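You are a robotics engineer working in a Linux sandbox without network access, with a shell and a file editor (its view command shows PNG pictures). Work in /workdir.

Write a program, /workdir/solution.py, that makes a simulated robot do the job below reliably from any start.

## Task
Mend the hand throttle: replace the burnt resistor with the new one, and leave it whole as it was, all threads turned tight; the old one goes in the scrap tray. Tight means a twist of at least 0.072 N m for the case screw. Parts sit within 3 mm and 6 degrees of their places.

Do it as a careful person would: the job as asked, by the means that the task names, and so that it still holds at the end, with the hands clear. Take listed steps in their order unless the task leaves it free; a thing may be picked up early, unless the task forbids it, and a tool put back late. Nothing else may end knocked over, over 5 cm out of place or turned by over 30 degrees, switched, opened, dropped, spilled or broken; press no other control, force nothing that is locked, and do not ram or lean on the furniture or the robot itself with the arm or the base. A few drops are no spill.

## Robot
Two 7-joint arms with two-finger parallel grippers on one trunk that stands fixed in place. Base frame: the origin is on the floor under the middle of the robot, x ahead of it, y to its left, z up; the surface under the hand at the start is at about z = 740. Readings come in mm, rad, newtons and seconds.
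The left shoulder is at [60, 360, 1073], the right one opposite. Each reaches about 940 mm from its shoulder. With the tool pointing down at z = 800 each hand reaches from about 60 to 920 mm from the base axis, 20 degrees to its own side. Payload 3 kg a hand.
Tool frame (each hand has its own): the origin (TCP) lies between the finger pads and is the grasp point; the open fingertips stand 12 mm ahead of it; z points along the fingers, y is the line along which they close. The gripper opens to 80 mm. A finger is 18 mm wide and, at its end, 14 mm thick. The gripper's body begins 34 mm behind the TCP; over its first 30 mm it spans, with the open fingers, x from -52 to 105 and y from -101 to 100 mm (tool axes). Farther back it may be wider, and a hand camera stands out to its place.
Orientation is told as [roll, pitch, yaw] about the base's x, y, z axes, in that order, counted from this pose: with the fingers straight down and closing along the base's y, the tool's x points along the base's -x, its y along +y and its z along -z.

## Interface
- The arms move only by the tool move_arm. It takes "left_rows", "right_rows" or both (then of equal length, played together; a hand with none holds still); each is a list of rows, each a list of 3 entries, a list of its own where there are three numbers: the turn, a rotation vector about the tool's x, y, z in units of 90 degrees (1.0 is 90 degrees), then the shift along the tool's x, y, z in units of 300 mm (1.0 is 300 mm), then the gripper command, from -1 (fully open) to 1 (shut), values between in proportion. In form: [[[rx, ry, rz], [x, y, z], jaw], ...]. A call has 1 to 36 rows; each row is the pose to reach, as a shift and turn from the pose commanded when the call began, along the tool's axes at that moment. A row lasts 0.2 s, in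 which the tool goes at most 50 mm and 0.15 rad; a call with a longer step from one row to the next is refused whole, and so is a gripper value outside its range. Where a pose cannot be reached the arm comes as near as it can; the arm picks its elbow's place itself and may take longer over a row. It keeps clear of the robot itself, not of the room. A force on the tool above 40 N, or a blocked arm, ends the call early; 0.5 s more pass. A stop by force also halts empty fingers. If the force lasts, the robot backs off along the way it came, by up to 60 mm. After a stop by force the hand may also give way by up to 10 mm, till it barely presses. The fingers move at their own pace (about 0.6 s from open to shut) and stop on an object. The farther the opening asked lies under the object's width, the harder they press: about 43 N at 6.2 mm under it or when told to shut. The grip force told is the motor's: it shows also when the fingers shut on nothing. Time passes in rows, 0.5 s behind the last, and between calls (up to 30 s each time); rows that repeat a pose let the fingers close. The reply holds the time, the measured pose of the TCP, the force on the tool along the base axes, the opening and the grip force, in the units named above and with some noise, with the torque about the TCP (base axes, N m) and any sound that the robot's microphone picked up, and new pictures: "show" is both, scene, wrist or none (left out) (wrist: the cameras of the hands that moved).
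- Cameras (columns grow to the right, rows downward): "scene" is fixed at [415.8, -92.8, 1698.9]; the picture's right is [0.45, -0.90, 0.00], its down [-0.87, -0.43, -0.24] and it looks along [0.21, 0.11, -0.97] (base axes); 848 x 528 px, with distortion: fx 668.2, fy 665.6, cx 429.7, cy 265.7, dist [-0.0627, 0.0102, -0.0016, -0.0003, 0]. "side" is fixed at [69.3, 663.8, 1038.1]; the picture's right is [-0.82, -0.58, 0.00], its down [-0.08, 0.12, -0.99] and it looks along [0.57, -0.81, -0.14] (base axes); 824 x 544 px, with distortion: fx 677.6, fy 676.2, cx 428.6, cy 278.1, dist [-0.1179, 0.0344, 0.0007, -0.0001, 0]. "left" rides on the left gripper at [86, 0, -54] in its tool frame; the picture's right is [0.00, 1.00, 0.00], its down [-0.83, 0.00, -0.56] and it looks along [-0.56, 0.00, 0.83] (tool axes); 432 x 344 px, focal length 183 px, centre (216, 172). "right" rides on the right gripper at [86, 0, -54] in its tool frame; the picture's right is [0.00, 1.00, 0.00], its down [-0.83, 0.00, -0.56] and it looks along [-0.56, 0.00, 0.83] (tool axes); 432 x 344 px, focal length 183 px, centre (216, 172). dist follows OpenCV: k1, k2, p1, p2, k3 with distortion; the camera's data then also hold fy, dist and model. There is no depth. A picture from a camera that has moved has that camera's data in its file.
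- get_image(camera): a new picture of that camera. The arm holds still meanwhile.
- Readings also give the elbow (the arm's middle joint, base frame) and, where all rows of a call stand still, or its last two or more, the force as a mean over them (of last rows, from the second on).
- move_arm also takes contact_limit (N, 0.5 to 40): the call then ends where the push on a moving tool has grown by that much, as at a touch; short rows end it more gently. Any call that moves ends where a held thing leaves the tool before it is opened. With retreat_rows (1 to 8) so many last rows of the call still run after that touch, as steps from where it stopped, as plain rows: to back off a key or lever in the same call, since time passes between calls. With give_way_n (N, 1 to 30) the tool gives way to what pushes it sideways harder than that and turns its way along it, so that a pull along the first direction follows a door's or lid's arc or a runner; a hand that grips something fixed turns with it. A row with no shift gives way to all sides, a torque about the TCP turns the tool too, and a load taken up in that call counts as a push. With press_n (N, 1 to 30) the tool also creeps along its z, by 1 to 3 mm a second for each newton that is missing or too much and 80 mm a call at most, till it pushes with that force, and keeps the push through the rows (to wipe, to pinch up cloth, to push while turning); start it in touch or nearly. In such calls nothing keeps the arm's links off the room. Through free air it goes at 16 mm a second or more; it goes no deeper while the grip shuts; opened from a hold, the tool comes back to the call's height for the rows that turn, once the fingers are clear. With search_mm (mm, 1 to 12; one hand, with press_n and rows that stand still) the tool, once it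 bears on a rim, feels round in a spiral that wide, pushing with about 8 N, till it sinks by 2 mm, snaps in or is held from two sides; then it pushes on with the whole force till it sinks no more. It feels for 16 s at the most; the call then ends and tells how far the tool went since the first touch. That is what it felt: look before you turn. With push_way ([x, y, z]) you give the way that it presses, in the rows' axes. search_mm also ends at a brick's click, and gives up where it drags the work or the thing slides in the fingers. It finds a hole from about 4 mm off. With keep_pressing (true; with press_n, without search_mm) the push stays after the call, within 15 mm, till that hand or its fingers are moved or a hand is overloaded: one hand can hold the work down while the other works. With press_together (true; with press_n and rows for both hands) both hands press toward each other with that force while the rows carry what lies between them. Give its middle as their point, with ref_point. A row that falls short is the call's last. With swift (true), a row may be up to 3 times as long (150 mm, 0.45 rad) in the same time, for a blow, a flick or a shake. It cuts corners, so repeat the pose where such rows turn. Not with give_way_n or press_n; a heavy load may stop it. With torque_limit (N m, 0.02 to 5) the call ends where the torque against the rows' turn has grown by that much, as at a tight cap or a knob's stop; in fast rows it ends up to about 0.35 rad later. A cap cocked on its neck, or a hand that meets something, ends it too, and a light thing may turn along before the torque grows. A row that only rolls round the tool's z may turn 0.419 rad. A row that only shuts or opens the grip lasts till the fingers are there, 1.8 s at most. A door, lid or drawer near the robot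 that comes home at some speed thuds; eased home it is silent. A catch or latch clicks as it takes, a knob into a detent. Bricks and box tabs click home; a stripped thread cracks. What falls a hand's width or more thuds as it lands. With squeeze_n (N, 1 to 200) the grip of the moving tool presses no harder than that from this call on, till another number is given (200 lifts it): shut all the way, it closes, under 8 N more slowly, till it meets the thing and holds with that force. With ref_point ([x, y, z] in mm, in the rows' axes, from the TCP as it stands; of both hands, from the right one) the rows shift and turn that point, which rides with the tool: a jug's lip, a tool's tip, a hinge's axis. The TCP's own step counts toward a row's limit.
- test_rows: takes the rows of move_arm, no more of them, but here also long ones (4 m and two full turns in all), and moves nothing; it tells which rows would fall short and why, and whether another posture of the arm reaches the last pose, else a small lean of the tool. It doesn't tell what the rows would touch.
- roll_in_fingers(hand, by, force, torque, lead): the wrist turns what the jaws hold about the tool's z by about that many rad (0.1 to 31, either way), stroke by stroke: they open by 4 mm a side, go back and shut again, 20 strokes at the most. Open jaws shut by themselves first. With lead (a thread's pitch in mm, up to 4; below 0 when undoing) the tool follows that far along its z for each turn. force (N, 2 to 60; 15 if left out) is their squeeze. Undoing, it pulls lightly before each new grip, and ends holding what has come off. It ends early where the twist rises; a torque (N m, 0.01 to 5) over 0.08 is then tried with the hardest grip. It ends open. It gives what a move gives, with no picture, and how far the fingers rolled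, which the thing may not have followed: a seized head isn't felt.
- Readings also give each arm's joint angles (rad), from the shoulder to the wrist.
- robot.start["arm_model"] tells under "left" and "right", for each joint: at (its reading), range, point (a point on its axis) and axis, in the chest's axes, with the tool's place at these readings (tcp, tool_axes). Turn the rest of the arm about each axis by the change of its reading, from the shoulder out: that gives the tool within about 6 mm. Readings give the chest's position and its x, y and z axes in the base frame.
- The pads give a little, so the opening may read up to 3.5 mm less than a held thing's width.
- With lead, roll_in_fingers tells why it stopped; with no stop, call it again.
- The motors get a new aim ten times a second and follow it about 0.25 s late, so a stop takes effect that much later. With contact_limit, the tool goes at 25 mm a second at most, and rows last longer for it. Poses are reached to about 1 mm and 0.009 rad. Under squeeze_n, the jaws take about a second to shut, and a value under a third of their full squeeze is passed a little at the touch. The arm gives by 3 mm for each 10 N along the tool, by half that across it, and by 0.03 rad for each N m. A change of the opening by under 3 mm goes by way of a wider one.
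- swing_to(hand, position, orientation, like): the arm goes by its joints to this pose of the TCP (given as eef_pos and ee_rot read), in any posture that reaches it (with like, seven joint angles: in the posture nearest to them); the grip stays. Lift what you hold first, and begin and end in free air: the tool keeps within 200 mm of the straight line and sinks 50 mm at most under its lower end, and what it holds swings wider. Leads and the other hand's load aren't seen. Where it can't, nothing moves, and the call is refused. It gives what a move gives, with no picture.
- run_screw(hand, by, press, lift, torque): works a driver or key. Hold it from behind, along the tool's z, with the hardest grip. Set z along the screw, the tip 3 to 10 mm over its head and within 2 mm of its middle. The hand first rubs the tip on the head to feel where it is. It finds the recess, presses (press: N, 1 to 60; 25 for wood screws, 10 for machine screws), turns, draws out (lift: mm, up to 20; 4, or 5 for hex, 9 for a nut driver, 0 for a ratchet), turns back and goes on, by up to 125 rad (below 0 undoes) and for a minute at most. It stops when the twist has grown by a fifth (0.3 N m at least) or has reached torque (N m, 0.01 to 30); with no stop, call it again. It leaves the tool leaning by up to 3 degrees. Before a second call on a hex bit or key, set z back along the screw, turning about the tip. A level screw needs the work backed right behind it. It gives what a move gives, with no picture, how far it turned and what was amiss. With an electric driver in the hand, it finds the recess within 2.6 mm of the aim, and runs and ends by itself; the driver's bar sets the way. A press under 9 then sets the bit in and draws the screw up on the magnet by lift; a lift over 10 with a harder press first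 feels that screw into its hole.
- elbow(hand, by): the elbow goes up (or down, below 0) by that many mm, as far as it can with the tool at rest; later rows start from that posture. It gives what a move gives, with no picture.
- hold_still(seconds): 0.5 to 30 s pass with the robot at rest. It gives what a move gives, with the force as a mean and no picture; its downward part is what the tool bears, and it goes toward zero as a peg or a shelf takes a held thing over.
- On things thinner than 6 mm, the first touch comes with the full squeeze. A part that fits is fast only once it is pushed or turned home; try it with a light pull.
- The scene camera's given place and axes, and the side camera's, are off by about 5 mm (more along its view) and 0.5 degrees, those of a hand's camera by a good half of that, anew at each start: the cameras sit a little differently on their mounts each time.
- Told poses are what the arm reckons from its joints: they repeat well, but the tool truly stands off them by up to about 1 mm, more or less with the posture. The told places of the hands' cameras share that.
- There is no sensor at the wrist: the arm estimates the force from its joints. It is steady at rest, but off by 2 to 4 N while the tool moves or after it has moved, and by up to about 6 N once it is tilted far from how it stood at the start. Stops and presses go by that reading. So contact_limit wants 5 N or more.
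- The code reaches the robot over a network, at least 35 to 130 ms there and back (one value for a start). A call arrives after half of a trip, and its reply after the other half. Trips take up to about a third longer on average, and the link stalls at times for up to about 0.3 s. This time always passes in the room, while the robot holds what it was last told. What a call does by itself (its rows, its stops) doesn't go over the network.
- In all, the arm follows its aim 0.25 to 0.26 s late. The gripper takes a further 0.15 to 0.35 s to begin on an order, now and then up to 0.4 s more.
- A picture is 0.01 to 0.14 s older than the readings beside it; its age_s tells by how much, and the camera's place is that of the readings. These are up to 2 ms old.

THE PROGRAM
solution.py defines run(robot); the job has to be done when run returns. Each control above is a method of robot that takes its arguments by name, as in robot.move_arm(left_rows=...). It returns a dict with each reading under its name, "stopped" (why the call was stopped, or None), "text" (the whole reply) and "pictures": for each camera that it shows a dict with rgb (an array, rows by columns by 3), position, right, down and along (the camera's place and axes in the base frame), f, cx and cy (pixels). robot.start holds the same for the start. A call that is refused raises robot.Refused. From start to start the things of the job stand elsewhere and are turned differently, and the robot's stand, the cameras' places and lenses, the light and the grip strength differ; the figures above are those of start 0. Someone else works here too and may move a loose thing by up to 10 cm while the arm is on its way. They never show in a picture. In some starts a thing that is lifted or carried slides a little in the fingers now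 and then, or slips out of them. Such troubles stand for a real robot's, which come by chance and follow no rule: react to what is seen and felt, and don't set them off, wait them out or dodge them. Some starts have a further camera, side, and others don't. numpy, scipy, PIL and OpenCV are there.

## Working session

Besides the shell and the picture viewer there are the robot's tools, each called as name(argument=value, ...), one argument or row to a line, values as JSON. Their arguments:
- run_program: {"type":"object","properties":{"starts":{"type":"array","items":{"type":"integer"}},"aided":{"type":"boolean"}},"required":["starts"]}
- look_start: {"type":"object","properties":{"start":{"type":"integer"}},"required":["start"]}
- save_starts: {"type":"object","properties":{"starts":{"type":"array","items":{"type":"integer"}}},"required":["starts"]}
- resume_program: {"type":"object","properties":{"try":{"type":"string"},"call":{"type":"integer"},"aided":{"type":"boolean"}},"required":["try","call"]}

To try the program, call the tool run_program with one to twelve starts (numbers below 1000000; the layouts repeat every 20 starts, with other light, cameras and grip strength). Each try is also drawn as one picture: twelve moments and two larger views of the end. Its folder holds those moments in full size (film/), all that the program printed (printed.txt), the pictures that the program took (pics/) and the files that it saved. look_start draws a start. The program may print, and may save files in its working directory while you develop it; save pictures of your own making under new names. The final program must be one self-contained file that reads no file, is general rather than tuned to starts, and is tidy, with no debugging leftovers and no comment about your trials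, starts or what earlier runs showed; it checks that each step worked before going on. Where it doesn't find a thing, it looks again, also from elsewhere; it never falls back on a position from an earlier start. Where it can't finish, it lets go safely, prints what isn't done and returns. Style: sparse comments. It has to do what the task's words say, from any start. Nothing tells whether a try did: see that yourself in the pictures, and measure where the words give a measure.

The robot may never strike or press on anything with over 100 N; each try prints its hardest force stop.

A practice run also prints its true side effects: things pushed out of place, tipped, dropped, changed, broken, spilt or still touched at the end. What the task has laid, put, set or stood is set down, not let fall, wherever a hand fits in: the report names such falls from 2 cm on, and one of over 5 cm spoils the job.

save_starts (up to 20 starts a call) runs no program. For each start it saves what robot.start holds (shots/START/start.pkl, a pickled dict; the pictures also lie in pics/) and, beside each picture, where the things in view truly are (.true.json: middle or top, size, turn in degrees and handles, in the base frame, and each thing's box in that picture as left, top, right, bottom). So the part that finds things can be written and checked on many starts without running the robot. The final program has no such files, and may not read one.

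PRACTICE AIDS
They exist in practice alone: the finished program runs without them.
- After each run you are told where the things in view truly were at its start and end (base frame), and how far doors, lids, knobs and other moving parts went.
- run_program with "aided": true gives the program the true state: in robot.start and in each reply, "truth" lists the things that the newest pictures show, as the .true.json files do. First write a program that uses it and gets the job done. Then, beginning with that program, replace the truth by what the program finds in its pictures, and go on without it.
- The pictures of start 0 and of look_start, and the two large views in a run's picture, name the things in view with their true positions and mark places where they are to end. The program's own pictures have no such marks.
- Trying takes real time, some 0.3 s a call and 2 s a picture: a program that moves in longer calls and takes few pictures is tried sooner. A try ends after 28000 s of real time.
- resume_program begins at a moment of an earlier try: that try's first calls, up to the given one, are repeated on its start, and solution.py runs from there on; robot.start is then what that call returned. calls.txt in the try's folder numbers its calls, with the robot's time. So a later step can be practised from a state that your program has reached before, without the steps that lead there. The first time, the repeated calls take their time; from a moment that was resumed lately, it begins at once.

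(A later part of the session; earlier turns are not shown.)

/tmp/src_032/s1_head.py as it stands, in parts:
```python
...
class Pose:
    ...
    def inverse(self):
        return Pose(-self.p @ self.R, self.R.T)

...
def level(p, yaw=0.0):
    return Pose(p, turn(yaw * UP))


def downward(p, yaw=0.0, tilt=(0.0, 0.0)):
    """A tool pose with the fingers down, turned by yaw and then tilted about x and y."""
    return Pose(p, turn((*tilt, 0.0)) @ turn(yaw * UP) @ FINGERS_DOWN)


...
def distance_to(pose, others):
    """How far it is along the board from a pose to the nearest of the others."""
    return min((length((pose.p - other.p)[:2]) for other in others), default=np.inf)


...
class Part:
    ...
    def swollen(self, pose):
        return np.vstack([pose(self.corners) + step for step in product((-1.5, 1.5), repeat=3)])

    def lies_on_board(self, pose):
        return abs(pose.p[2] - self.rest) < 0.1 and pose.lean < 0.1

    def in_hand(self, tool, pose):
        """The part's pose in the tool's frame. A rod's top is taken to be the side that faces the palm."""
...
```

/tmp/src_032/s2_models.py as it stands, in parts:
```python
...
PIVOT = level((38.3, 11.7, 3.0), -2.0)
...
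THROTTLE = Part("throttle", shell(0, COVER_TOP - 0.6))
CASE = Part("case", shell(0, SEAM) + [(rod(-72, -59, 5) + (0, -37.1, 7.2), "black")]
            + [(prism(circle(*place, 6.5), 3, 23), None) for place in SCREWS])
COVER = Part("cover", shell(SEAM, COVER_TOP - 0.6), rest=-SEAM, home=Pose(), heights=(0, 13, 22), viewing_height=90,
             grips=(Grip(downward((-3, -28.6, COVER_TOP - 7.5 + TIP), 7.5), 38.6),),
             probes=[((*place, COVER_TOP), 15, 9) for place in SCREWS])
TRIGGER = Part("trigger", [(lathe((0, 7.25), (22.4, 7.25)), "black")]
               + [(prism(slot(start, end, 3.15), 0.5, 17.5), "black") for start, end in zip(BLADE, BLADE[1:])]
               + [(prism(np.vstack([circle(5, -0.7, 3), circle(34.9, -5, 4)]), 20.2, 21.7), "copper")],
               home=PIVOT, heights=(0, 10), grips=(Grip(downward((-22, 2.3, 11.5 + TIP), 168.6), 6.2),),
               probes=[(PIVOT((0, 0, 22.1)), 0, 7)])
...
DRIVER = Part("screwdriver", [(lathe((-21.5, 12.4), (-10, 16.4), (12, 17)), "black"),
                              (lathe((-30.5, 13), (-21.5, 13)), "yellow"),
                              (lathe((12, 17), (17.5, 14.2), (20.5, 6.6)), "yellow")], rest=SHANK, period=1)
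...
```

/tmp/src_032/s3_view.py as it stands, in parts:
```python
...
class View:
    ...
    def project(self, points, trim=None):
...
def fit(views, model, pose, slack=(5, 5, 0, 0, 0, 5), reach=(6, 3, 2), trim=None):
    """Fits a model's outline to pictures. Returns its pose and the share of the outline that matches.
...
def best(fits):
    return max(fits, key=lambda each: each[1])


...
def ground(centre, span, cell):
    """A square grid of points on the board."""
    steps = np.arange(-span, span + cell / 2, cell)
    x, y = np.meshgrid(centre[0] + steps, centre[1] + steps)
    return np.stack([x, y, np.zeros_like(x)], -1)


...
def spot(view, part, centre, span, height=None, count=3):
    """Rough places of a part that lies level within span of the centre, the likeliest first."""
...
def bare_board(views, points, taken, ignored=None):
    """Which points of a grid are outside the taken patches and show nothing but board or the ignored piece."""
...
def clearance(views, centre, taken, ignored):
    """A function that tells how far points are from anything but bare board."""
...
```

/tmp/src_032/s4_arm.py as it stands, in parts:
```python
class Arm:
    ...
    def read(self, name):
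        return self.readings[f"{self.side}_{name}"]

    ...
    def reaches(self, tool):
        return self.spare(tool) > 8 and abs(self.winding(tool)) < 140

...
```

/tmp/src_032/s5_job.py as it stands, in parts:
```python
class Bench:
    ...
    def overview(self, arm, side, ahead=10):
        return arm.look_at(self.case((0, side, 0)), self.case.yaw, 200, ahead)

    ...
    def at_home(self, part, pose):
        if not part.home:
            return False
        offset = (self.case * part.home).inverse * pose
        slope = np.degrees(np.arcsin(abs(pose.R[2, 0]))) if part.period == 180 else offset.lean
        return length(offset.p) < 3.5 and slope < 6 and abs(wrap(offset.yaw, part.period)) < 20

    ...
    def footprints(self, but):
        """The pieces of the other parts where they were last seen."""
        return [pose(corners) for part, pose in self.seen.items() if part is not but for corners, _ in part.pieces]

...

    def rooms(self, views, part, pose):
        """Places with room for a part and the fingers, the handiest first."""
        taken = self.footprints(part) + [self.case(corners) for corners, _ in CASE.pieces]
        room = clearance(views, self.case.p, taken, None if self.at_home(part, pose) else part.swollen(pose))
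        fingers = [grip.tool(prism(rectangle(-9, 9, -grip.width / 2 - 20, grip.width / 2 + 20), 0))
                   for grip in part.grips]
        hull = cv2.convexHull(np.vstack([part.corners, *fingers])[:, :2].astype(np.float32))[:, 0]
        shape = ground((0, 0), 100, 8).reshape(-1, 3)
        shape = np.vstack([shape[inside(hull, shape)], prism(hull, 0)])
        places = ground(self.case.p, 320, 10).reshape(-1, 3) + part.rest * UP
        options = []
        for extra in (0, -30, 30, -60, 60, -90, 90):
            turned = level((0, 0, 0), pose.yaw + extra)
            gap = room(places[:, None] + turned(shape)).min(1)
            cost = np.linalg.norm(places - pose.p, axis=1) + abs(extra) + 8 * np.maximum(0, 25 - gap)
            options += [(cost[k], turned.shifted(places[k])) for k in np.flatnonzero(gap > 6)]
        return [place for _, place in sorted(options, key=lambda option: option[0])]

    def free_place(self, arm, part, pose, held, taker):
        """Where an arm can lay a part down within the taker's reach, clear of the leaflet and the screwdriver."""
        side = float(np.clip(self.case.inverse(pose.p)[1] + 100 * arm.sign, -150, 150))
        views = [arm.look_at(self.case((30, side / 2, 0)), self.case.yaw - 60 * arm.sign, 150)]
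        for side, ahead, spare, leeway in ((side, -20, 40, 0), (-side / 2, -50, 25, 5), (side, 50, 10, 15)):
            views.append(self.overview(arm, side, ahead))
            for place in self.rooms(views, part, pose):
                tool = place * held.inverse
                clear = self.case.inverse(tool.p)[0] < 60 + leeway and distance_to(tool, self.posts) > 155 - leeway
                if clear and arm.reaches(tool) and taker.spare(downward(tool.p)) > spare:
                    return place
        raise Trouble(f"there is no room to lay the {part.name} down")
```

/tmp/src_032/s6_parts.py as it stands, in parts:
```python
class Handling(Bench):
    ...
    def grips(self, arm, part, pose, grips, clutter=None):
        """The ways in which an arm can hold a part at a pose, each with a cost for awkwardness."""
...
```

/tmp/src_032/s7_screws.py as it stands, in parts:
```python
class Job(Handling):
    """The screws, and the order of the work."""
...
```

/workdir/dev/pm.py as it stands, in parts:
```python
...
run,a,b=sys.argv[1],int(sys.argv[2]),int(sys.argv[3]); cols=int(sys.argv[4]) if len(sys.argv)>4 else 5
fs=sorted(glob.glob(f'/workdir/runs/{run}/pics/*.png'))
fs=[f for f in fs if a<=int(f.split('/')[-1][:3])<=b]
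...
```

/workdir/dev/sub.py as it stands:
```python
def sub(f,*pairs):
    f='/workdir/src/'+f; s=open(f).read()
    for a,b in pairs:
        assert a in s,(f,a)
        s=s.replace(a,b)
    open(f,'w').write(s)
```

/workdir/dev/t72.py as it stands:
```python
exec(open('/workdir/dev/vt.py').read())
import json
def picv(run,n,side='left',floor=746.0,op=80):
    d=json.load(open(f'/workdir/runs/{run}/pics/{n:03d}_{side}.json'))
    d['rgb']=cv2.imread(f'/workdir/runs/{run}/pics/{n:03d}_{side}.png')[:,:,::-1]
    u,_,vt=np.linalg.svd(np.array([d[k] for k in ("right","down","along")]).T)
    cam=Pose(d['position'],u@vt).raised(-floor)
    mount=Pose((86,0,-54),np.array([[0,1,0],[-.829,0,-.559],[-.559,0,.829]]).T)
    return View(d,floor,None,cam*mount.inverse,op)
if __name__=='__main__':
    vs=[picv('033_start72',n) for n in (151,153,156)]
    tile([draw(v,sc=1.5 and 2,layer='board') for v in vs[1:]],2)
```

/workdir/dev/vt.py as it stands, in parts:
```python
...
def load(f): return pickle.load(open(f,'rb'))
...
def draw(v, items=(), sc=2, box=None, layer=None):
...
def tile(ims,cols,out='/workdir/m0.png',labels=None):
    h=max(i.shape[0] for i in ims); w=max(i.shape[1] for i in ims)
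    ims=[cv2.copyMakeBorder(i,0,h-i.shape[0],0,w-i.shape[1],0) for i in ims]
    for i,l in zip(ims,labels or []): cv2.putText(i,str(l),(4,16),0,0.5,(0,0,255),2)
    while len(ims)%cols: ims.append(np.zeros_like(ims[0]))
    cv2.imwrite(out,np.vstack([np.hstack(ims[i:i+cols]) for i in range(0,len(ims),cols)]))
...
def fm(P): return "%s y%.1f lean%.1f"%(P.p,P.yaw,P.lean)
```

View /workdir/m0.png

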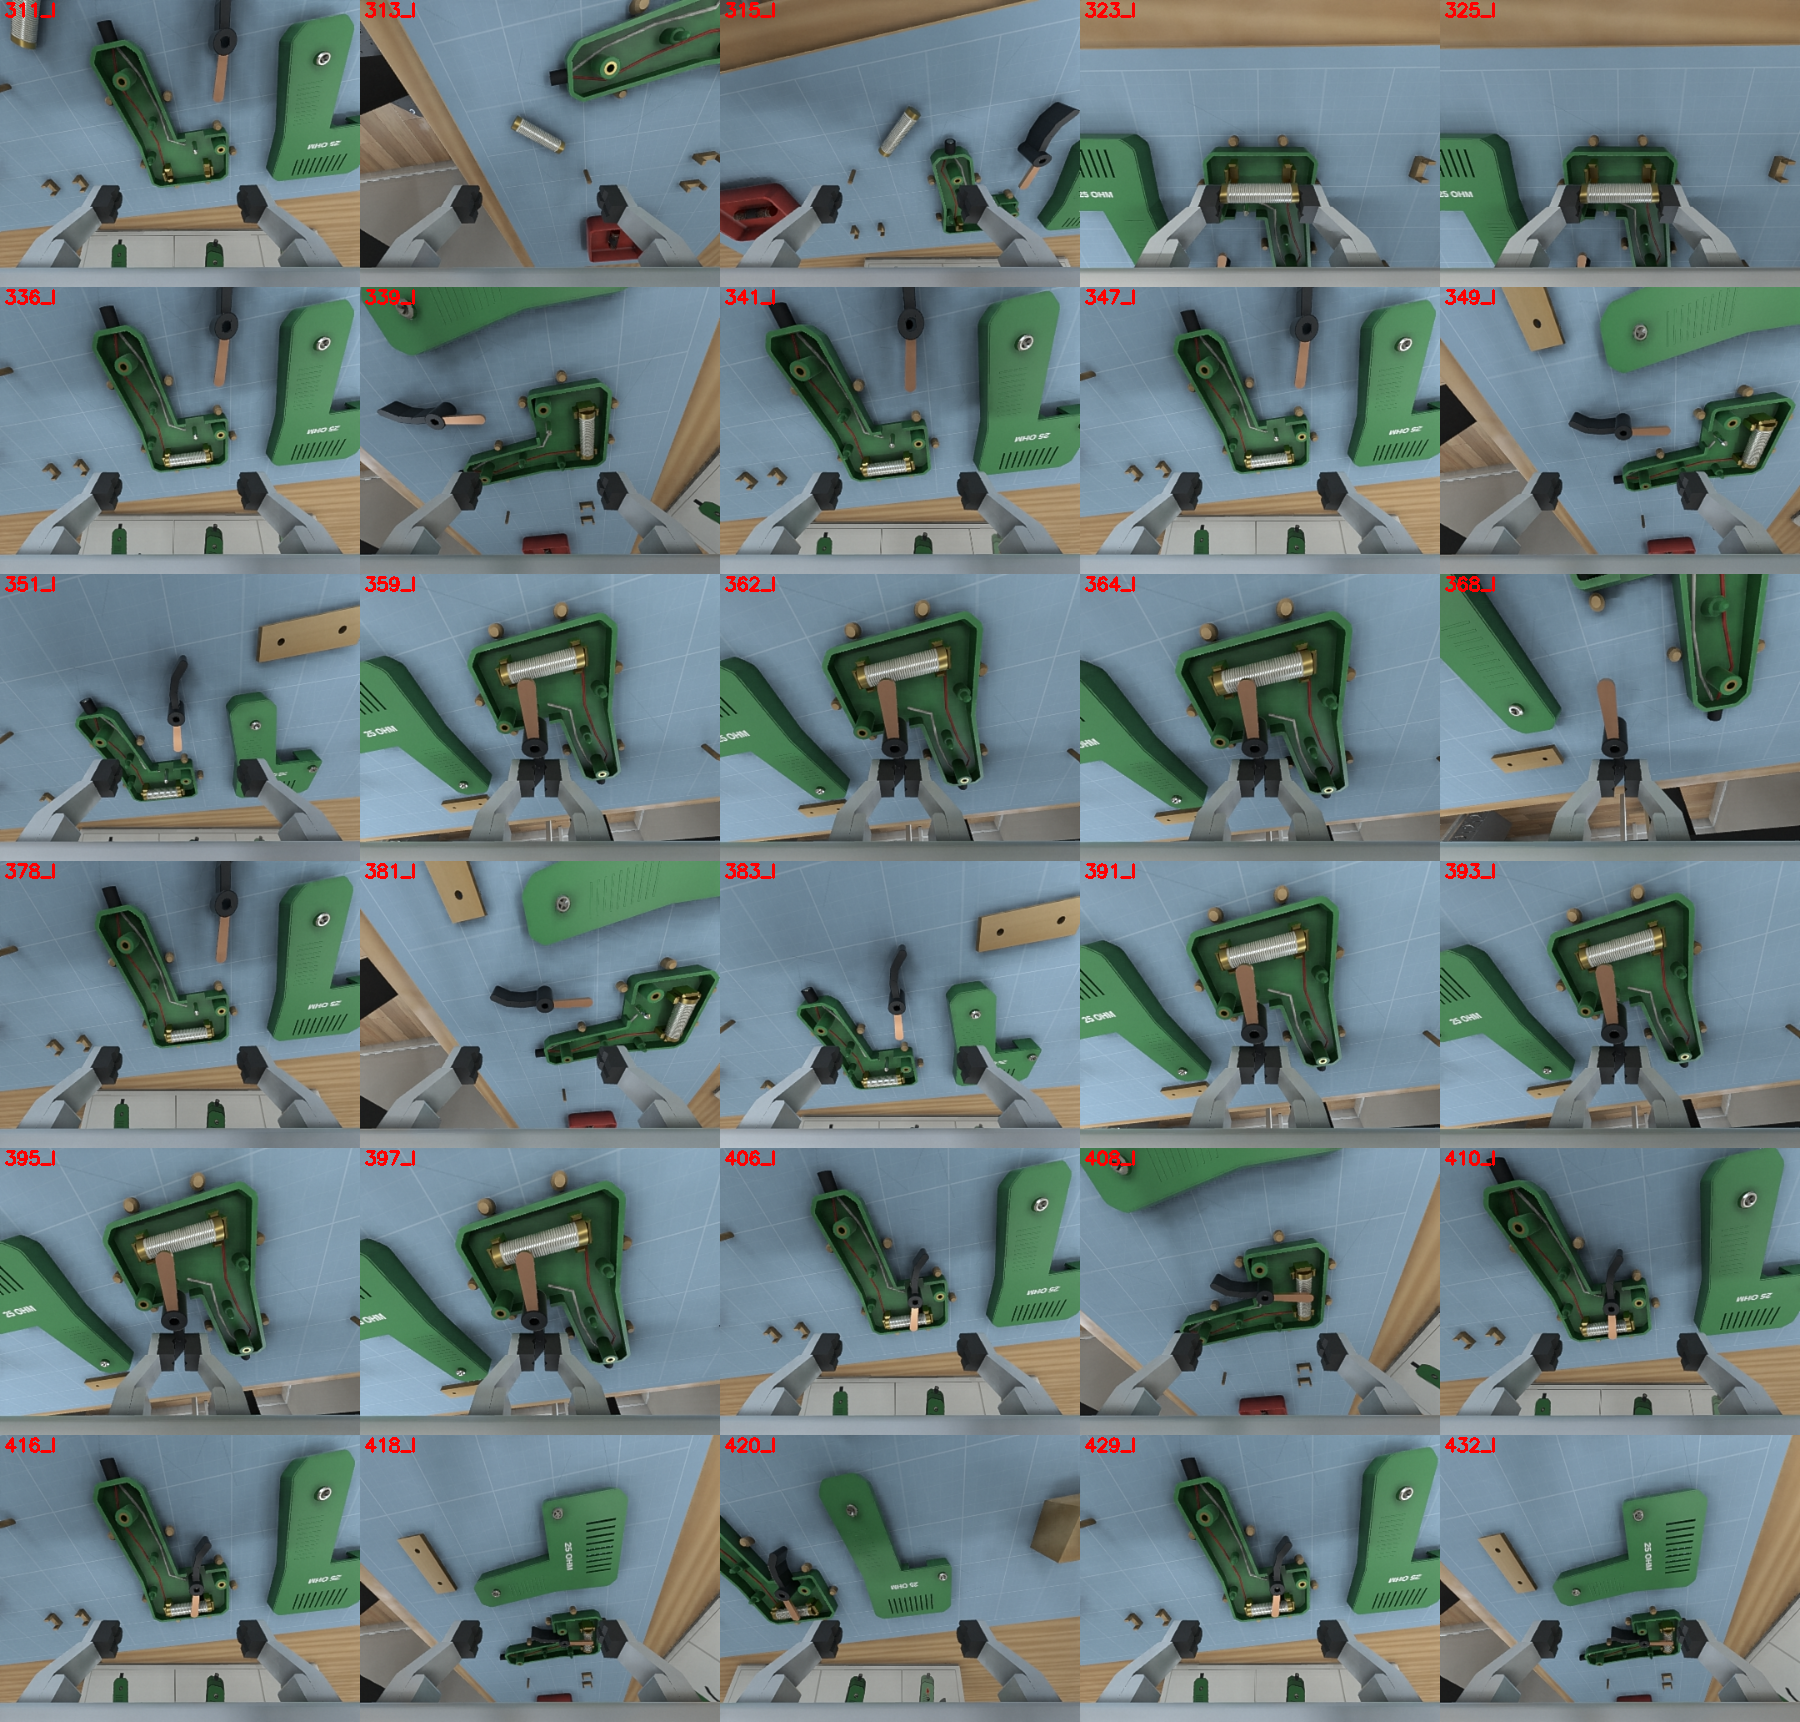

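```bash
cd /workdir; cat > /tmp/ed.py <<'E'
exec(open('/workdir/dev/sub.py').read())
sub('s5_job.py',
('''    def rooms(self, views, part, pose):
        """Places with room for a part and the fingers, the handiest first."""
        taken = self.footprints(part) + [self.case(corners) for corners, _ in CASE.pieces]
        room = clearance(views, self.case.p, taken, None if self.at_home(part, pose) else part.swollen(pose))
''','''    def rooms(self, views, part, pose, vacated):
        """Places with room for a part and the fingers, the handiest first. Its own place counts if vacated."""
        taken = self.footprints(part) + [self.case(corners) for corners, _ in CASE.pieces]
        taken += [self.case(PIVOT(corners)) for corners, _ in TRIGGER.pieces]
        room = clearance(views, self.case.p, taken, part.swollen(pose) if vacated else None)
'''),
('''        """Where an arm can lay a part down within the taker's reach, clear of the leaflet and the screwdriver."""
''','''        """Where an arm can lay a part down within the taker's reach, clear of the leaflet and the screwdriver.

        A part that does not lie flat may hide what it rests on, so its own place is the last resort.
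        """
'''),
('''        for side, ahead, spare, leeway in ((side, -20, 40, 0), (-side / 2, -50, 25, 5), (side, 50, 10, 15)):
            views.append(self.overview(arm, side, ahead))
            for place in self.rooms(views, part, pose):
''','''        flat = part.lies_on_board(pose)
        for side, ahead, spare, leeway, vacated in ((side, -20, 40, 0, flat), (-side / 2, -50, 25, 5, flat),
                                                    (side, 50, 10, 15, flat), (0, -20, 10, 15, True)):
            views.append(self.overview(arm, side, ahead))
            for place in self.rooms(views, part, pose, vacated):
'''))
E
python3 /tmp/ed.py; cat >> dev/t72.py <<'E'
class R: pass
def jobf(start):
    r=R(); r.start=load('/workdir/shots/%d/start.pkl'%(start%20)); return Job(r)
def case_from(v,part=THROTTLE):
    return best(fit([v],part.pieces,p,(15,15,0,0,0,15),(10,6,3,2)) for p,_ in spot(v,part,v.tool.p,200,count=2))
def first_place(j,arm,views,part,pose,vacated,spare=40,leeway=0):
    held=part.in_hand(pose*part.grips[0].tool,pose)
    for place in j.rooms(views,part,pose,vacated):
        tool=place*held.inverse
        if j.case.inverse(tool.p)[0]<60+leeway and distance_to(tool,j.posts)>155-leeway and arm.reaches(tool) and arm.spare(downward(tool.p))>spare: return place
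def outline(im,v,part,place,sc=2):
    for c,_ in part.pieces:
        cv2.polylines(im,[cv2.convexHull((v.project(place(c))*sc).astype(np.int32))],True,(255,0,255),1)
if __name__=='__main__':
    run='033_start72'; j=jobf(72); j.case,m=case_from(vs[0]); print(fm(j.case),m)
    d=spot(vs[2],DRIVER,j.case((0,280,0)),180,count=1); j.posts[:]=[d[0][0]]; print(fm(d[0][0]))
    ims=[]
    p=first_place(j,j.left,vs[1:],COVER,j.case,False); print(p and fm(p)); im=draw(vs[2]); 
    if p: outline(im,vs[2],COVER,p)
    ims.append(im)
    v2=[picv(run,n) for n in (186,188,190)]
    g=spot(v2[0],COVER,v2[0].tool.p,200,count=1)[0][0]; pose,m=fit([picv(run,184),v2[0]],COVER.pieces,g,COVER.slack); print(fm(pose),m)
    p=first_place(j,j.left,v2[1:],COVER,pose,False); print(p and fm(p)); im=draw(v2[2])
    if p: outline(im,v2[2],COVER,p)
    ims.append(im); tile(ims,2)
E
python3 dev/t72.py
```

```text
[595.67  75.67   0.  ] y-0.6 lean0.0 0.484375
[607.41 355.65  74.  ] y0.0 lean0.0
[525.67 145.67 -13.  ] y29.4 lean0.0
[520.29 129.31 -12.5 ] y-2.1 lean12.2 0.5549597855227882
None
```

View /workdir/m0.png

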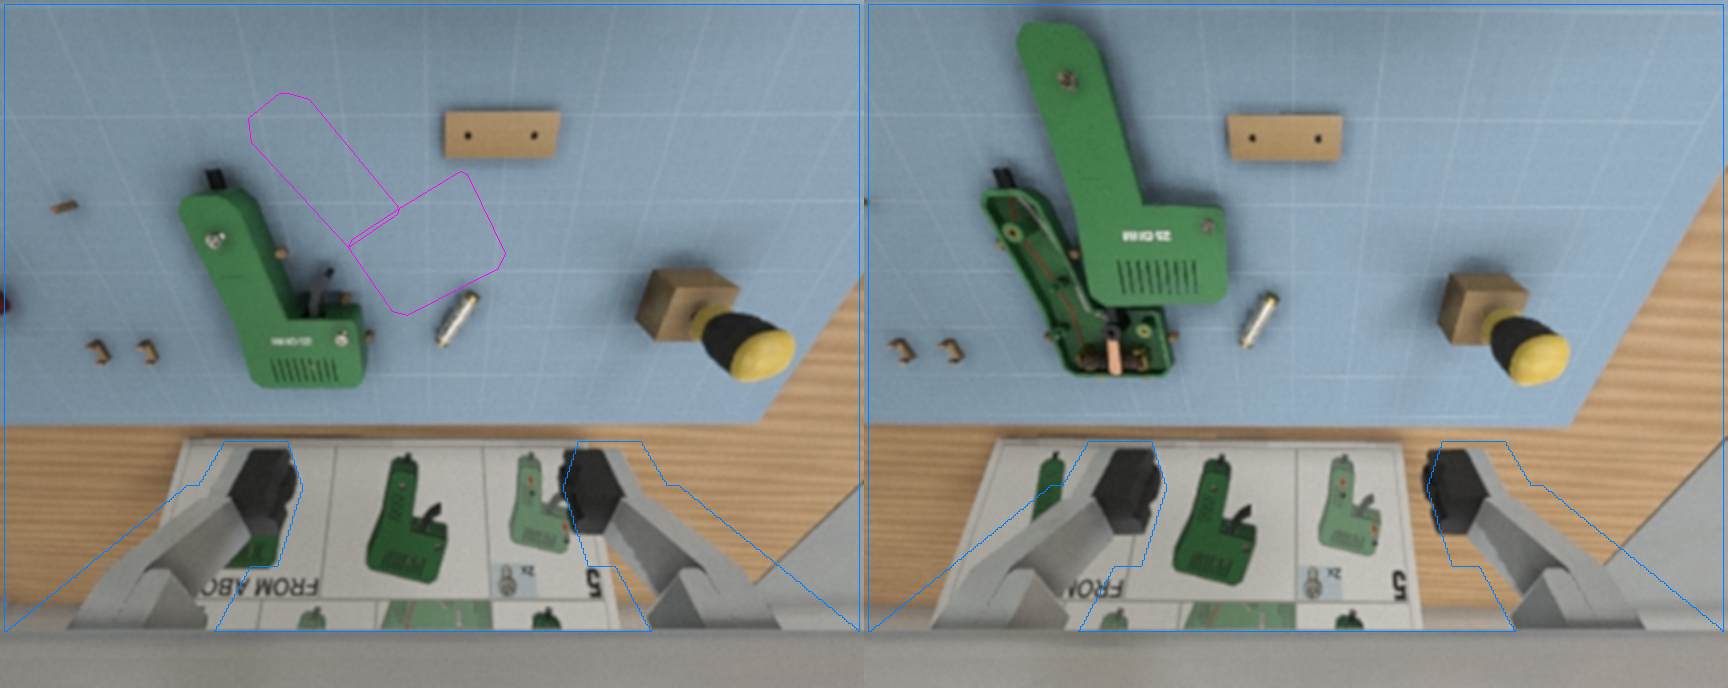

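```bash
cd /workdir; ls shots/12 shots/12/pics; python3 - <<'E'
import json,glob
f=glob.glob('shots/12/pics/*scene*.true.json')[0]
print(open(f).read()[:2500])
E
```

```text
shots/12:
pics
start.pkl

shots/12/pics:
000_left.json
000_left.png
000_left.true.json
000_right.json
000_right.png
000_right.true.json
000_scene.json
000_scene.png
000_scene.true.json
000_side.json
000_side.png
000_side.true.json
{"time_s": 0.0, "things": [{"name": "new resistor", "centre": [628.0, 198.0, 752.0], "size": [50.0, 13.0, 13.0], "yaw": 151.0, "tilt": 0, "foot_top_z": [746.0, 759.0], "box": [282, 272, 295, 306]}, {"name": "wiper trigger", "centre": [625.0, 91.0, 760.0], "size": [27.0, 83.0, 22.0], "yaw": -90.0, "tilt": 2, "foot_top_z": [748.0, 773.0], "box": [349, 230, 365, 288]}, {"name": "throttle cover", "centre": [605.0, 70.0, 767.0], "size": [101.0, 152.0, 16.0], "yaw": -90.0, "tilt": 0, "foot_top_z": [759.0, 775.0], "box": [323, 209, 423, 305]}, {"name": "case screw", "centre": [627.0, 111.0, 771.0], "size": [9.0, 9.0, 16.0], "yaw": -90.0, "tilt": 0, "foot_top_z": [763.0, 779.0], "box": [337, 258, 344, 264]}, {"name": "case screw", "centre": [553.0, 42.0, 771.0], "size": [9.0, 9.0, 16.0], "yaw": -90.0, "tilt": 0, "foot_top_z": [763.0, 779.0], "box": [402, 283, 408, 289]}, {"name": "burnt resistor", "centre": [661.0, 75.0, 760.0], "size": [50.0, 13.0, 13.0], "yaw": -90.0, "tilt": 0, "foot_top_z": [753.0, 766.0], "box": [338, 223, 371, 245]}, {"name": "scrap tray inside", "top": [580.0, -210.0, 750.0], "size": [100.0, 76.0], "yaw": -90.0}, {"name": "stubby screwdriver", "centre": [609.0, 371.0, 794.0], "size": [95.0, 36.0, 33.0], "yaw": 76.0, "tilt": 87, "foot_top_z": [745.0, 843.0], "handles": [[608.0, 369.0, 820.0]], "box": [151, 330, 187, 356]}, {"name": "scrap tray", "centre": [580.0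, -210.0, 757.0], "size": [110.0, 85.0, 22.0], "yaw": -90.0, "tilt": 0, "foot_top_z": [746.0, 768.0], "box": [505, 165, 594, 242]}, {"name": "throttle case", "centre": [599.0, 70.0, 757.0], "size": [101.0, 164.0, 23.0], "yaw": -90.0, "tilt": 0, "foot_top_z": [746.0, 769.0], "box": [335, 218, 423, 312]}, {"name": "throttle work board", "centre": [590.0, 75.0, 760.0], "size": [860.0, 330.0, 40.0], "yaw": -90.0, "tilt": 0, "foot_top_z": [740.0, 780.0], "box": [71, 102, 678, 437]}, {"name": "throttle leaflet", "centre": [875.0, 129.0, 873.0], "size": [420.0, 193.0, 265.0], "yaw": -90.0, "tilt": 0, "foot_top_z": [740.0, 1005.0], "box": [43, -8, 416, 240]}]}
```

```bash
cd /workdir; python3 - <<'E'
import json,glob,numpy as np
for s in range(20):
    T={}
    for f in glob.glob(f'shots/{s}/pics/*.true.json'):
        for t in json.load(open(f))['things']: T[t['name']]=t
    b=T['throttle work board']; a=np.radians(b['yaw']+90); R=np.array([[np.cos(a),np.sin(a)],[-np.sin(a),np.cos(a)]])
    c=np.array(T['throttle cover']['centre'][:2])
    out=f"{s:2d} cover {c} yaw {b['yaw']+90:.0f} "
    for n in ('throttle work board','new resistor','scrap tray','stubby screwdriver'):
        if n in T: out+=f"| {n[:8]} {(R@(np.array(T[n]['centre'][:2])-c)).round()} y{T[n]['yaw']-b['yaw']:.0f} z{T[n]['centre'][2]:.0f} "
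    print(out)
E
```

```text
 0 cover [555.  70.] yaw 0 | throttle [-15.   5.] y0 z760 | new resi [ 97. -91.] y-37 z752 | scrap tr [  41. -237.] y53 z757 | stubby s [  4. 301.] y166 z794 
 1 cover [605.  21.] yaw 0 | throttle [-15.   4.] y0 z760 | new resi [-59. -98.] y51 z752 | scrap tr [   3. -234.] y70 z757 | stubby s [  3. 300.] y166 z794 
 2 cover [555.  71.] yaw 0 | throttle [-15.   4.] y0 z760 | new resi [  22. -127.] y10 z752 | scrap tr [ -25. -281.] y0 z757 | stubby s [  3. 300.] y166 z794 
 3 cover [705.  21.] yaw 0 | throttle [-15.   4.] y0 z760 | new resi [ -89. -124.] y30 z752 | scrap tr [  49. -232.] y256 z757 | stubby s [  3. 300.] y166 z794 
 4 cover [655.  70.] yaw 0 | throttle [-15.   5.] y0 z760 | new resi [-38. 121.] y2 z752 | scrap tr [ -25. -280.] y0 z757 | stubby s [  4. 301.] y166 z794 
 5 cover [655.  21.] yaw 0 | throttle [-15.   4.] y0 z760 | new resi [ -43. -182.] y123 z752 | scrap tr [ -25. -281.] y0 z757 | stubby s [  3. 300.] y166 z794 
 6 cover [755. -30.] yaw 0 | throttle [-15.   5.] y0 z760 | new resi [  96. -174.] y69 z752 | scrap tr [ -25. -280.] y0 z757 | stubby s [  4. 301.] y166 z794 
 7 cover [655.  70.] yaw 0 | throttle [-15.   5.] y0 z760 | new resi [ -86. -120.] y-9 z752 | scrap tr [ -25. -280.] y0 z757 | stubby s [  4. 301.] y166 z794 
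 8 cover [705.  70.] yaw 0 | throttle [-15.   5.] y0 z760 | new resi [  89. -221.] y263 z752 | scrap tr [ -25. -280.] y0 z757 | stubby s [  4. 301.] y166 z794 
 9 cover [655.  21.] yaw 0 | throttle [-15.   4.] y0 z760 | new resi [  39. -207.] y183 z752 | scrap tr [ -25. -281.] y0 z757 | stubby s [  3. 300.] y166 z794 
10 cover [455.  71.] yaw 0 | throttle [-15.   4.] y0 z760 | new resi [-53.  95.] y163 z752 | scrap tr [ -28. -189.] y269 z757 | stubby s [  3. 300.] y166 z794 
11 cover [655.  71.] yaw 0 | throttle [-15.   4.] y0 z760 | new resi [-66.  89.] y-19 z752 | scrap tr [ -12. -158.] y8 z757 | stubby s [  3. 300.] y166 z794 
12 cover [605.  70.] yaw 0 | throttle [-15.   5.] y0 z760 | new resi [ 23. 128.] y241 z752 | scrap tr [ -25. -280.] y0 z757 | stubby s [  4. 301.] y166 z794 
13 cover [605.  21.] yaw 0 | throttle [-15.   4.] y0 z760 | new resi [ 101. -128.] y227 z752 | scrap tr [  64. -241.] y4 z757 | stubby s [  3. 300.] y166 z794 
14 cover [705.  21.] yaw 0 | throttle [-15.   4.] y0 z760 | new resi [ -78. -155.] y72 z752 | scrap tr [ -25. -281.] y0 z757 | stubby s [  3. 300.] y166 z794 
15 cover [655.  71.] yaw 0 | throttle [-15.   4.] y0 z760 | new resi [124.  31.] y124 z752 | scrap tr [ -25. -281.] y0 z757 | stubby s [  3. 300.] y166 z794 
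16 cover [705.  71.] yaw 0 | throttle [-15.   4.] y0 z760 | new resi [ -52. -104.] y-72 z752 | scrap tr [ -25. -281.] y0 z757 | stubby s [  3. 300.] y166 z794 
17 cover [755.  70.] yaw 0 | throttle [-15.   5.] y0 z760 | new resi [-102.  -84.] y-73 z752 | scrap tr [ -25. -280.] y0 z757 | stubby s [  4. 301.] y166 z794 
18 cover [755.  20.] yaw 0 | throttle [-15.   5.] y0 z760 | new resi [-141.  -57.] y76 z752 | scrap tr [ -25. -280.] y0 z757 | stubby s [  4. 301.] y166 z794 
19 cover [705. -29.] yaw 0 | throttle [-15.   4.] y0 z760 | new resi [-41. -94.] y192 z752 | scrap tr [   3. -219.] y144 z757 | stubby s [  3. 300.] y166 z794 
```

```bash
cd /workdir; cat > dev/t73.py <<'E'
src=open('/workdir/dev/t72.py').read().replace("__name__=='__main__'","False"); exec(src)
from multiprocessing import Pool
run=sys.argv[1]; start=int(run.split('start')[1])
fs=sorted(glob.glob(f'/workdir/runs/{run}/pics/*.png')); ns_=[(int(os.path.basename(f)[:3]),os.path.basename(f)[4:-4]) for f in fs]
ns_=[x for x in ns_ if 0<x[0]<158]; print(ns_)
j=jobf(start); V={n:picv(run,n,s) for n,s in ns_}
last=[n for n,_ in ns_ if n>130][:5]
j.case,m=case_from(V[last[2]]); print(fm(j.case),m)
j.posts[:]=[j.case*level((14,296,74))]
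tile([draw(V[n],sc=1) for n in V],5,labels=list(V))
E
python3 dev/t73.py 032_start66
```

```text
[(4, 'left'), (16, 'right'), (18, 'right'), (21, 'right'), (23, 'right'), (34, 'left'), (36, 'left'), (39, 'left'), (41, 'left'), (44, 'left'), (46, 'left'), (49, 'left'), (51, 'left'), (101, 'left'), (147, 'right'), (149, 'right'), (152, 'right'), (154, 'right'), (156, 'right')]
[738.46 -29.28   0.  ] y-0.9 lean0.0 0.949748743718593
```

View /workdir/m0.png

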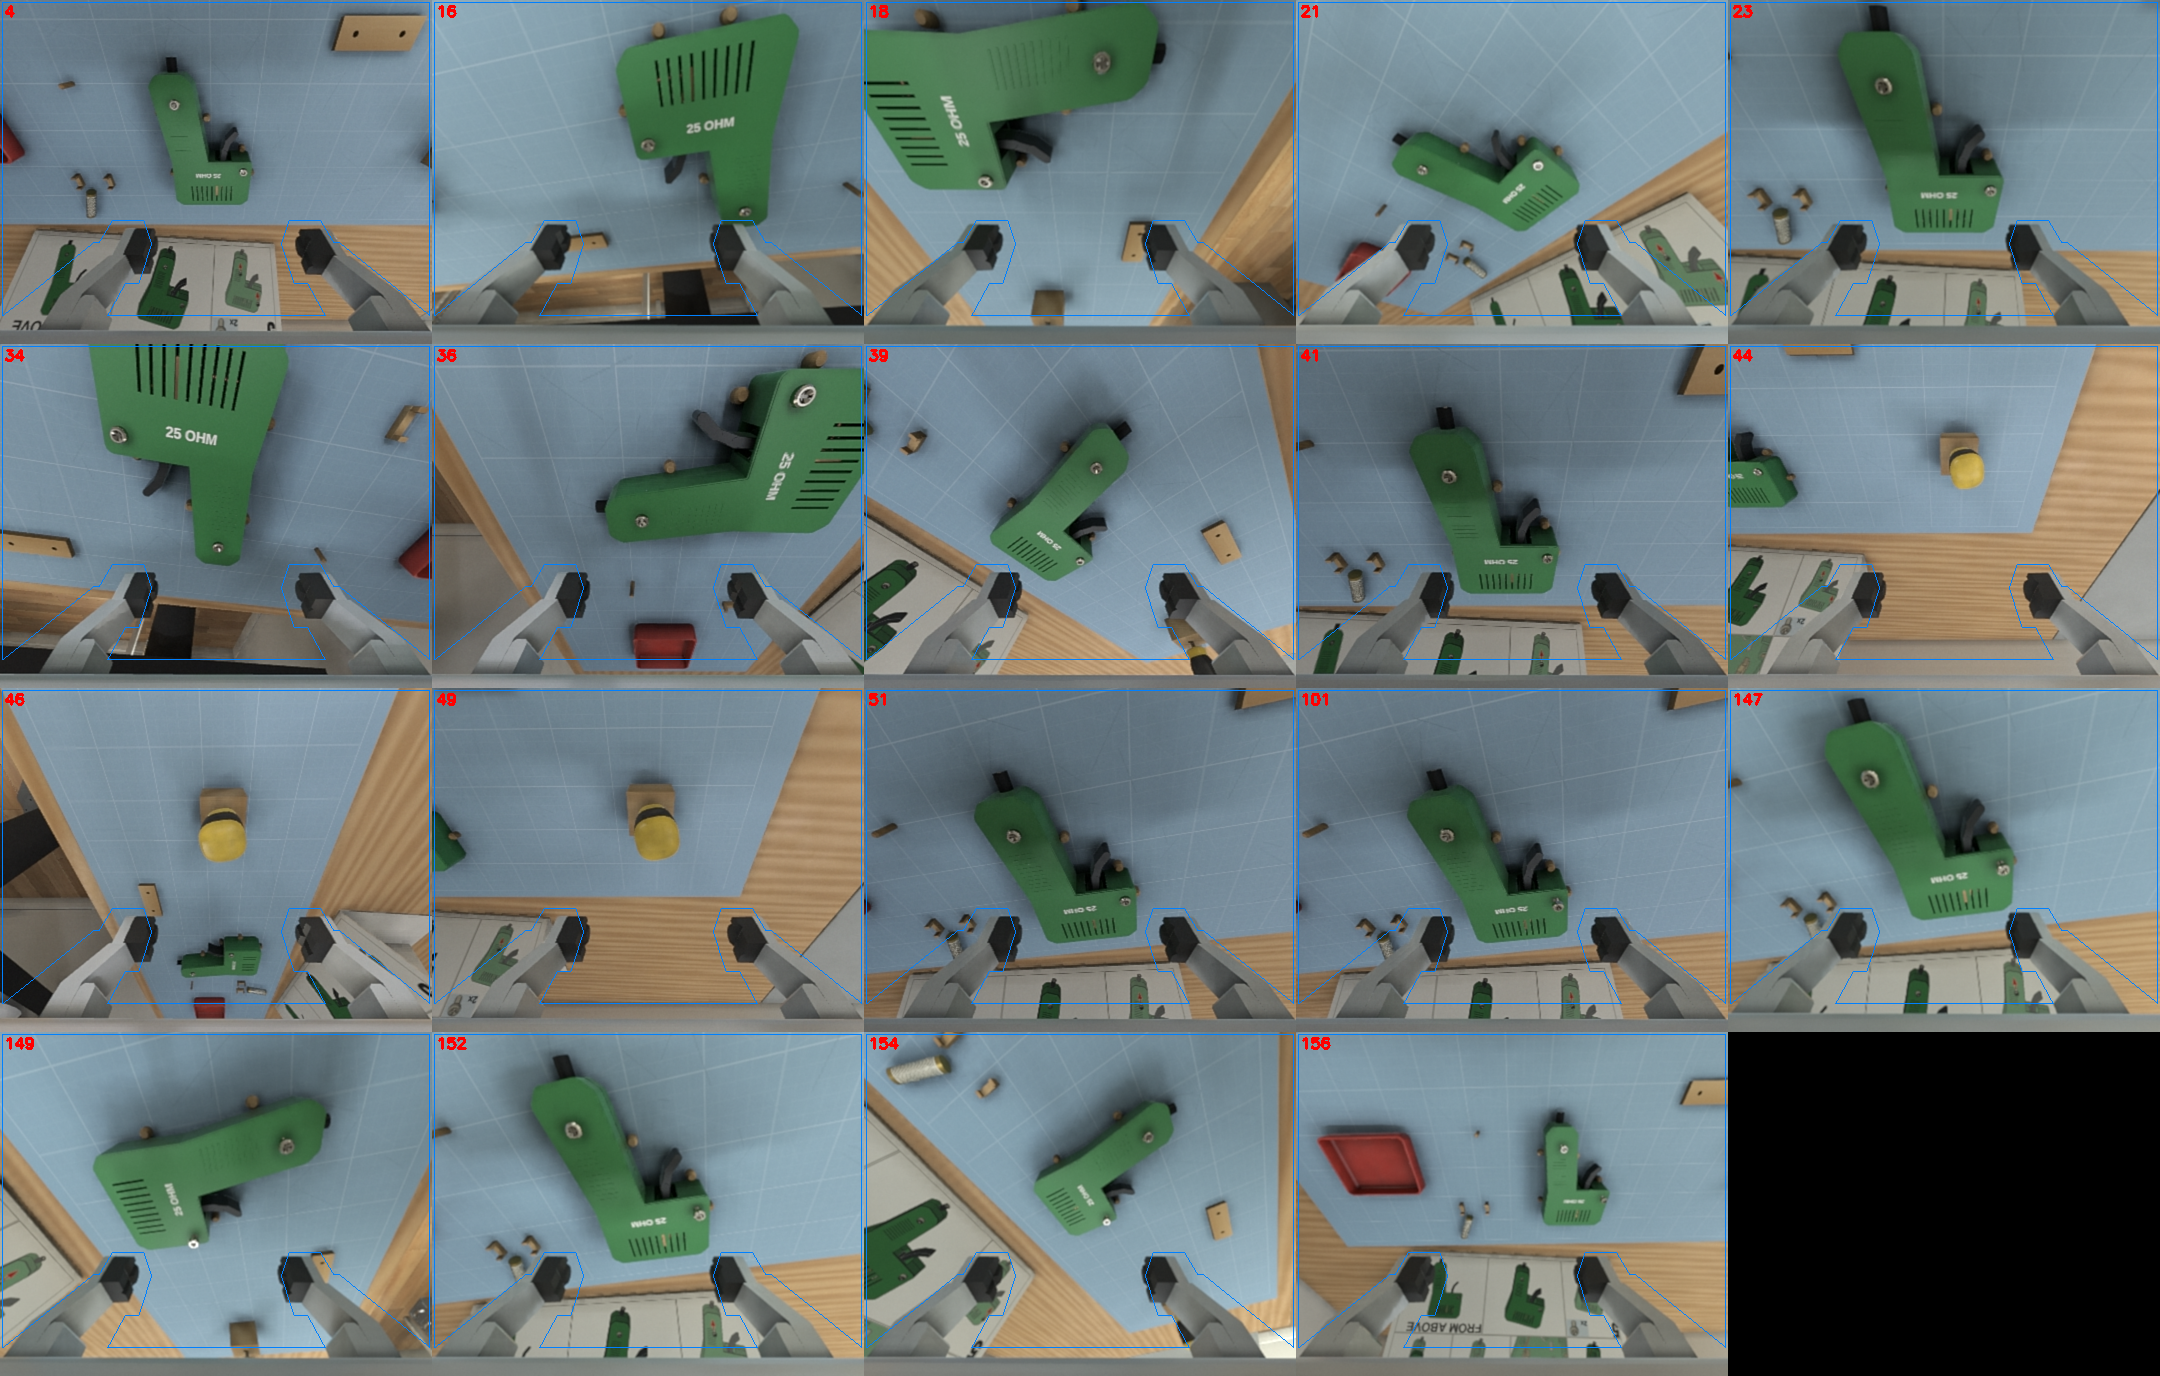

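```bash
cd /workdir; cat >> dev/t73.py <<'E'
pts=ground((0,0),440,2); W=j.case(pts)
b=bare_board(list(V.values()),W,[])
im=cv2.resize(b*255,None,fx=2,fy=2,interpolation=0)
n,lab,st,_=cv2.connectedComponentsWithStats(1-b)
for k in range(1,n):
    x,y,w,h,a=st[k]; 
    if a>5: print('x',x*2-440,(x+w)*2-440,'y',y*2-440,(y+h)*2-440,a)
cv2.imwrite('m0.png',im); np.save('/tmp/bare66.npy',b)
E
python3 dev/t73.py 032_start66
```

```text
[(4, 'left'), (16, 'right'), (18, 'right'), (21, 'right'), (23, 'right'), (34, 'left'), (36, 'left'), (39, 'left'), (41, 'left'), (44, 'left'), (46, 'left'), (49, 'left'), (51, 'left'), (101, 'left'), (147, 'right'), (149, 'right'), (152, 'right'), (154, 'right'), (156, 'right')]
[738.46 -29.28   0.  ] y-0.9 lean0.0 0.949748743718593
x -440 442 y -440 442 132411
x -48 54 y -362 -222 3260
x 74 80 y -182 -174 7
x -54 112 y -48 56 2123
x 24 30 y 32 42 14
x -102 -78 y 114 188 365
x 0 48 y 278 320 478
```

View /workdir/m0.png

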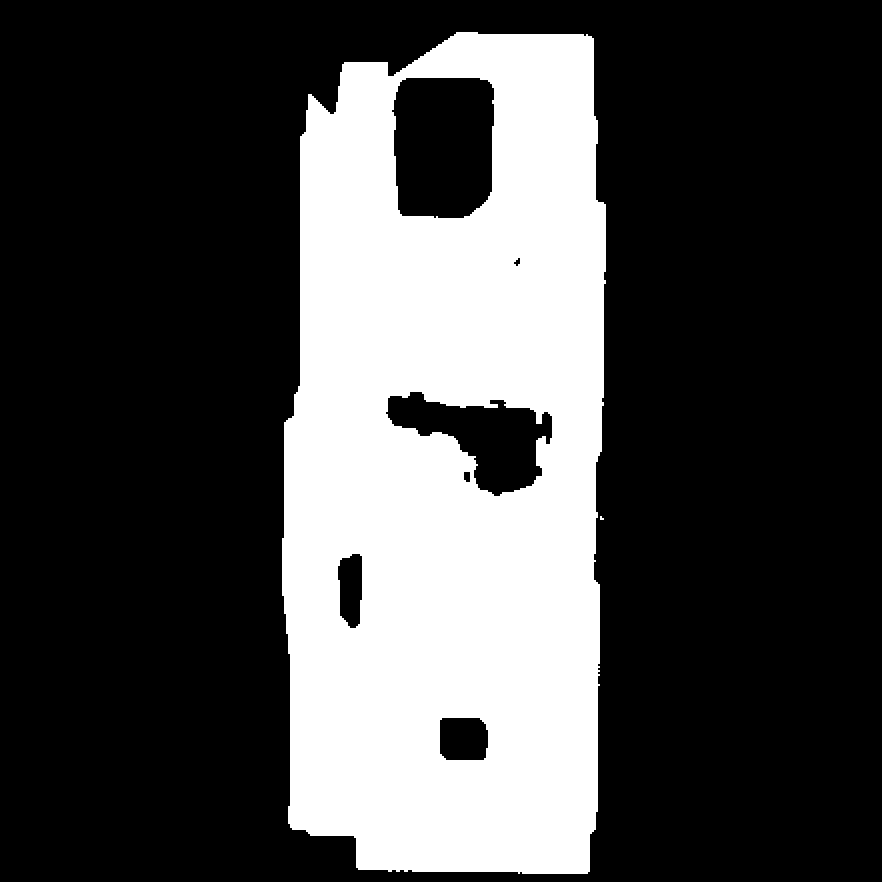

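```bash
cd /workdir; cat >> dev/t73.py <<'E'
for n_ in (4,156):
    b=bare_board([V[n_]],W,[]); n,lab,st,_=cv2.connectedComponentsWithStats(1-b)
    for k in range(1,n):
        x,y,w,h,a=st[k]
        if a>3: print(n_,'x',x*2-440,(x+w)*2-440,'y',y*2-440,(y+h)*2-440,a)
E
python3 dev/t73.py 032_start66 | tail -22; nproc
```

```text
[(4, 'left'), (16, 'right'), (18, 'right'), (21, 'right'), (23, 'right'), (34, 'left'), (36, 'left'), (39, 'left'), (41, 'left'), (44, 'left'), (46, 'left'), (49, 'left'), (51, 'left'), (101, 'left'), (147, 'right'), (149, 'right'), (152, 'right'), (154, 'right'), (156, 'right')]
[738.46 -29.28   0.  ] y-0.9 lean0.0 0.949748743718593
x -440 442 y -440 442 132411
x -48 54 y -362 -222 3260
x 74 80 y -182 -174 7
x -54 112 y -48 56 2123
x 24 30 y 32 42 14
x -102 -78 y 114 188 365
x 0 48 y 278 320 478
4 x -440 442 y -440 442 163815
4 x 60 98 y -182 -154 149
4 x -46 -38 y -144 -120 31
4 x 60 98 y -138 -114 121
4 x -68 124 y -54 68 3669
156 x -440 442 y -440 442 152429
156 x -50 54 y -362 -222 3411
156 x 58 94 y -186 -172 90
156 x -48 -40 y -146 -138 9
156 x 58 92 y -144 -132 70
156 x -70 116 y -62 62 3557
2
```

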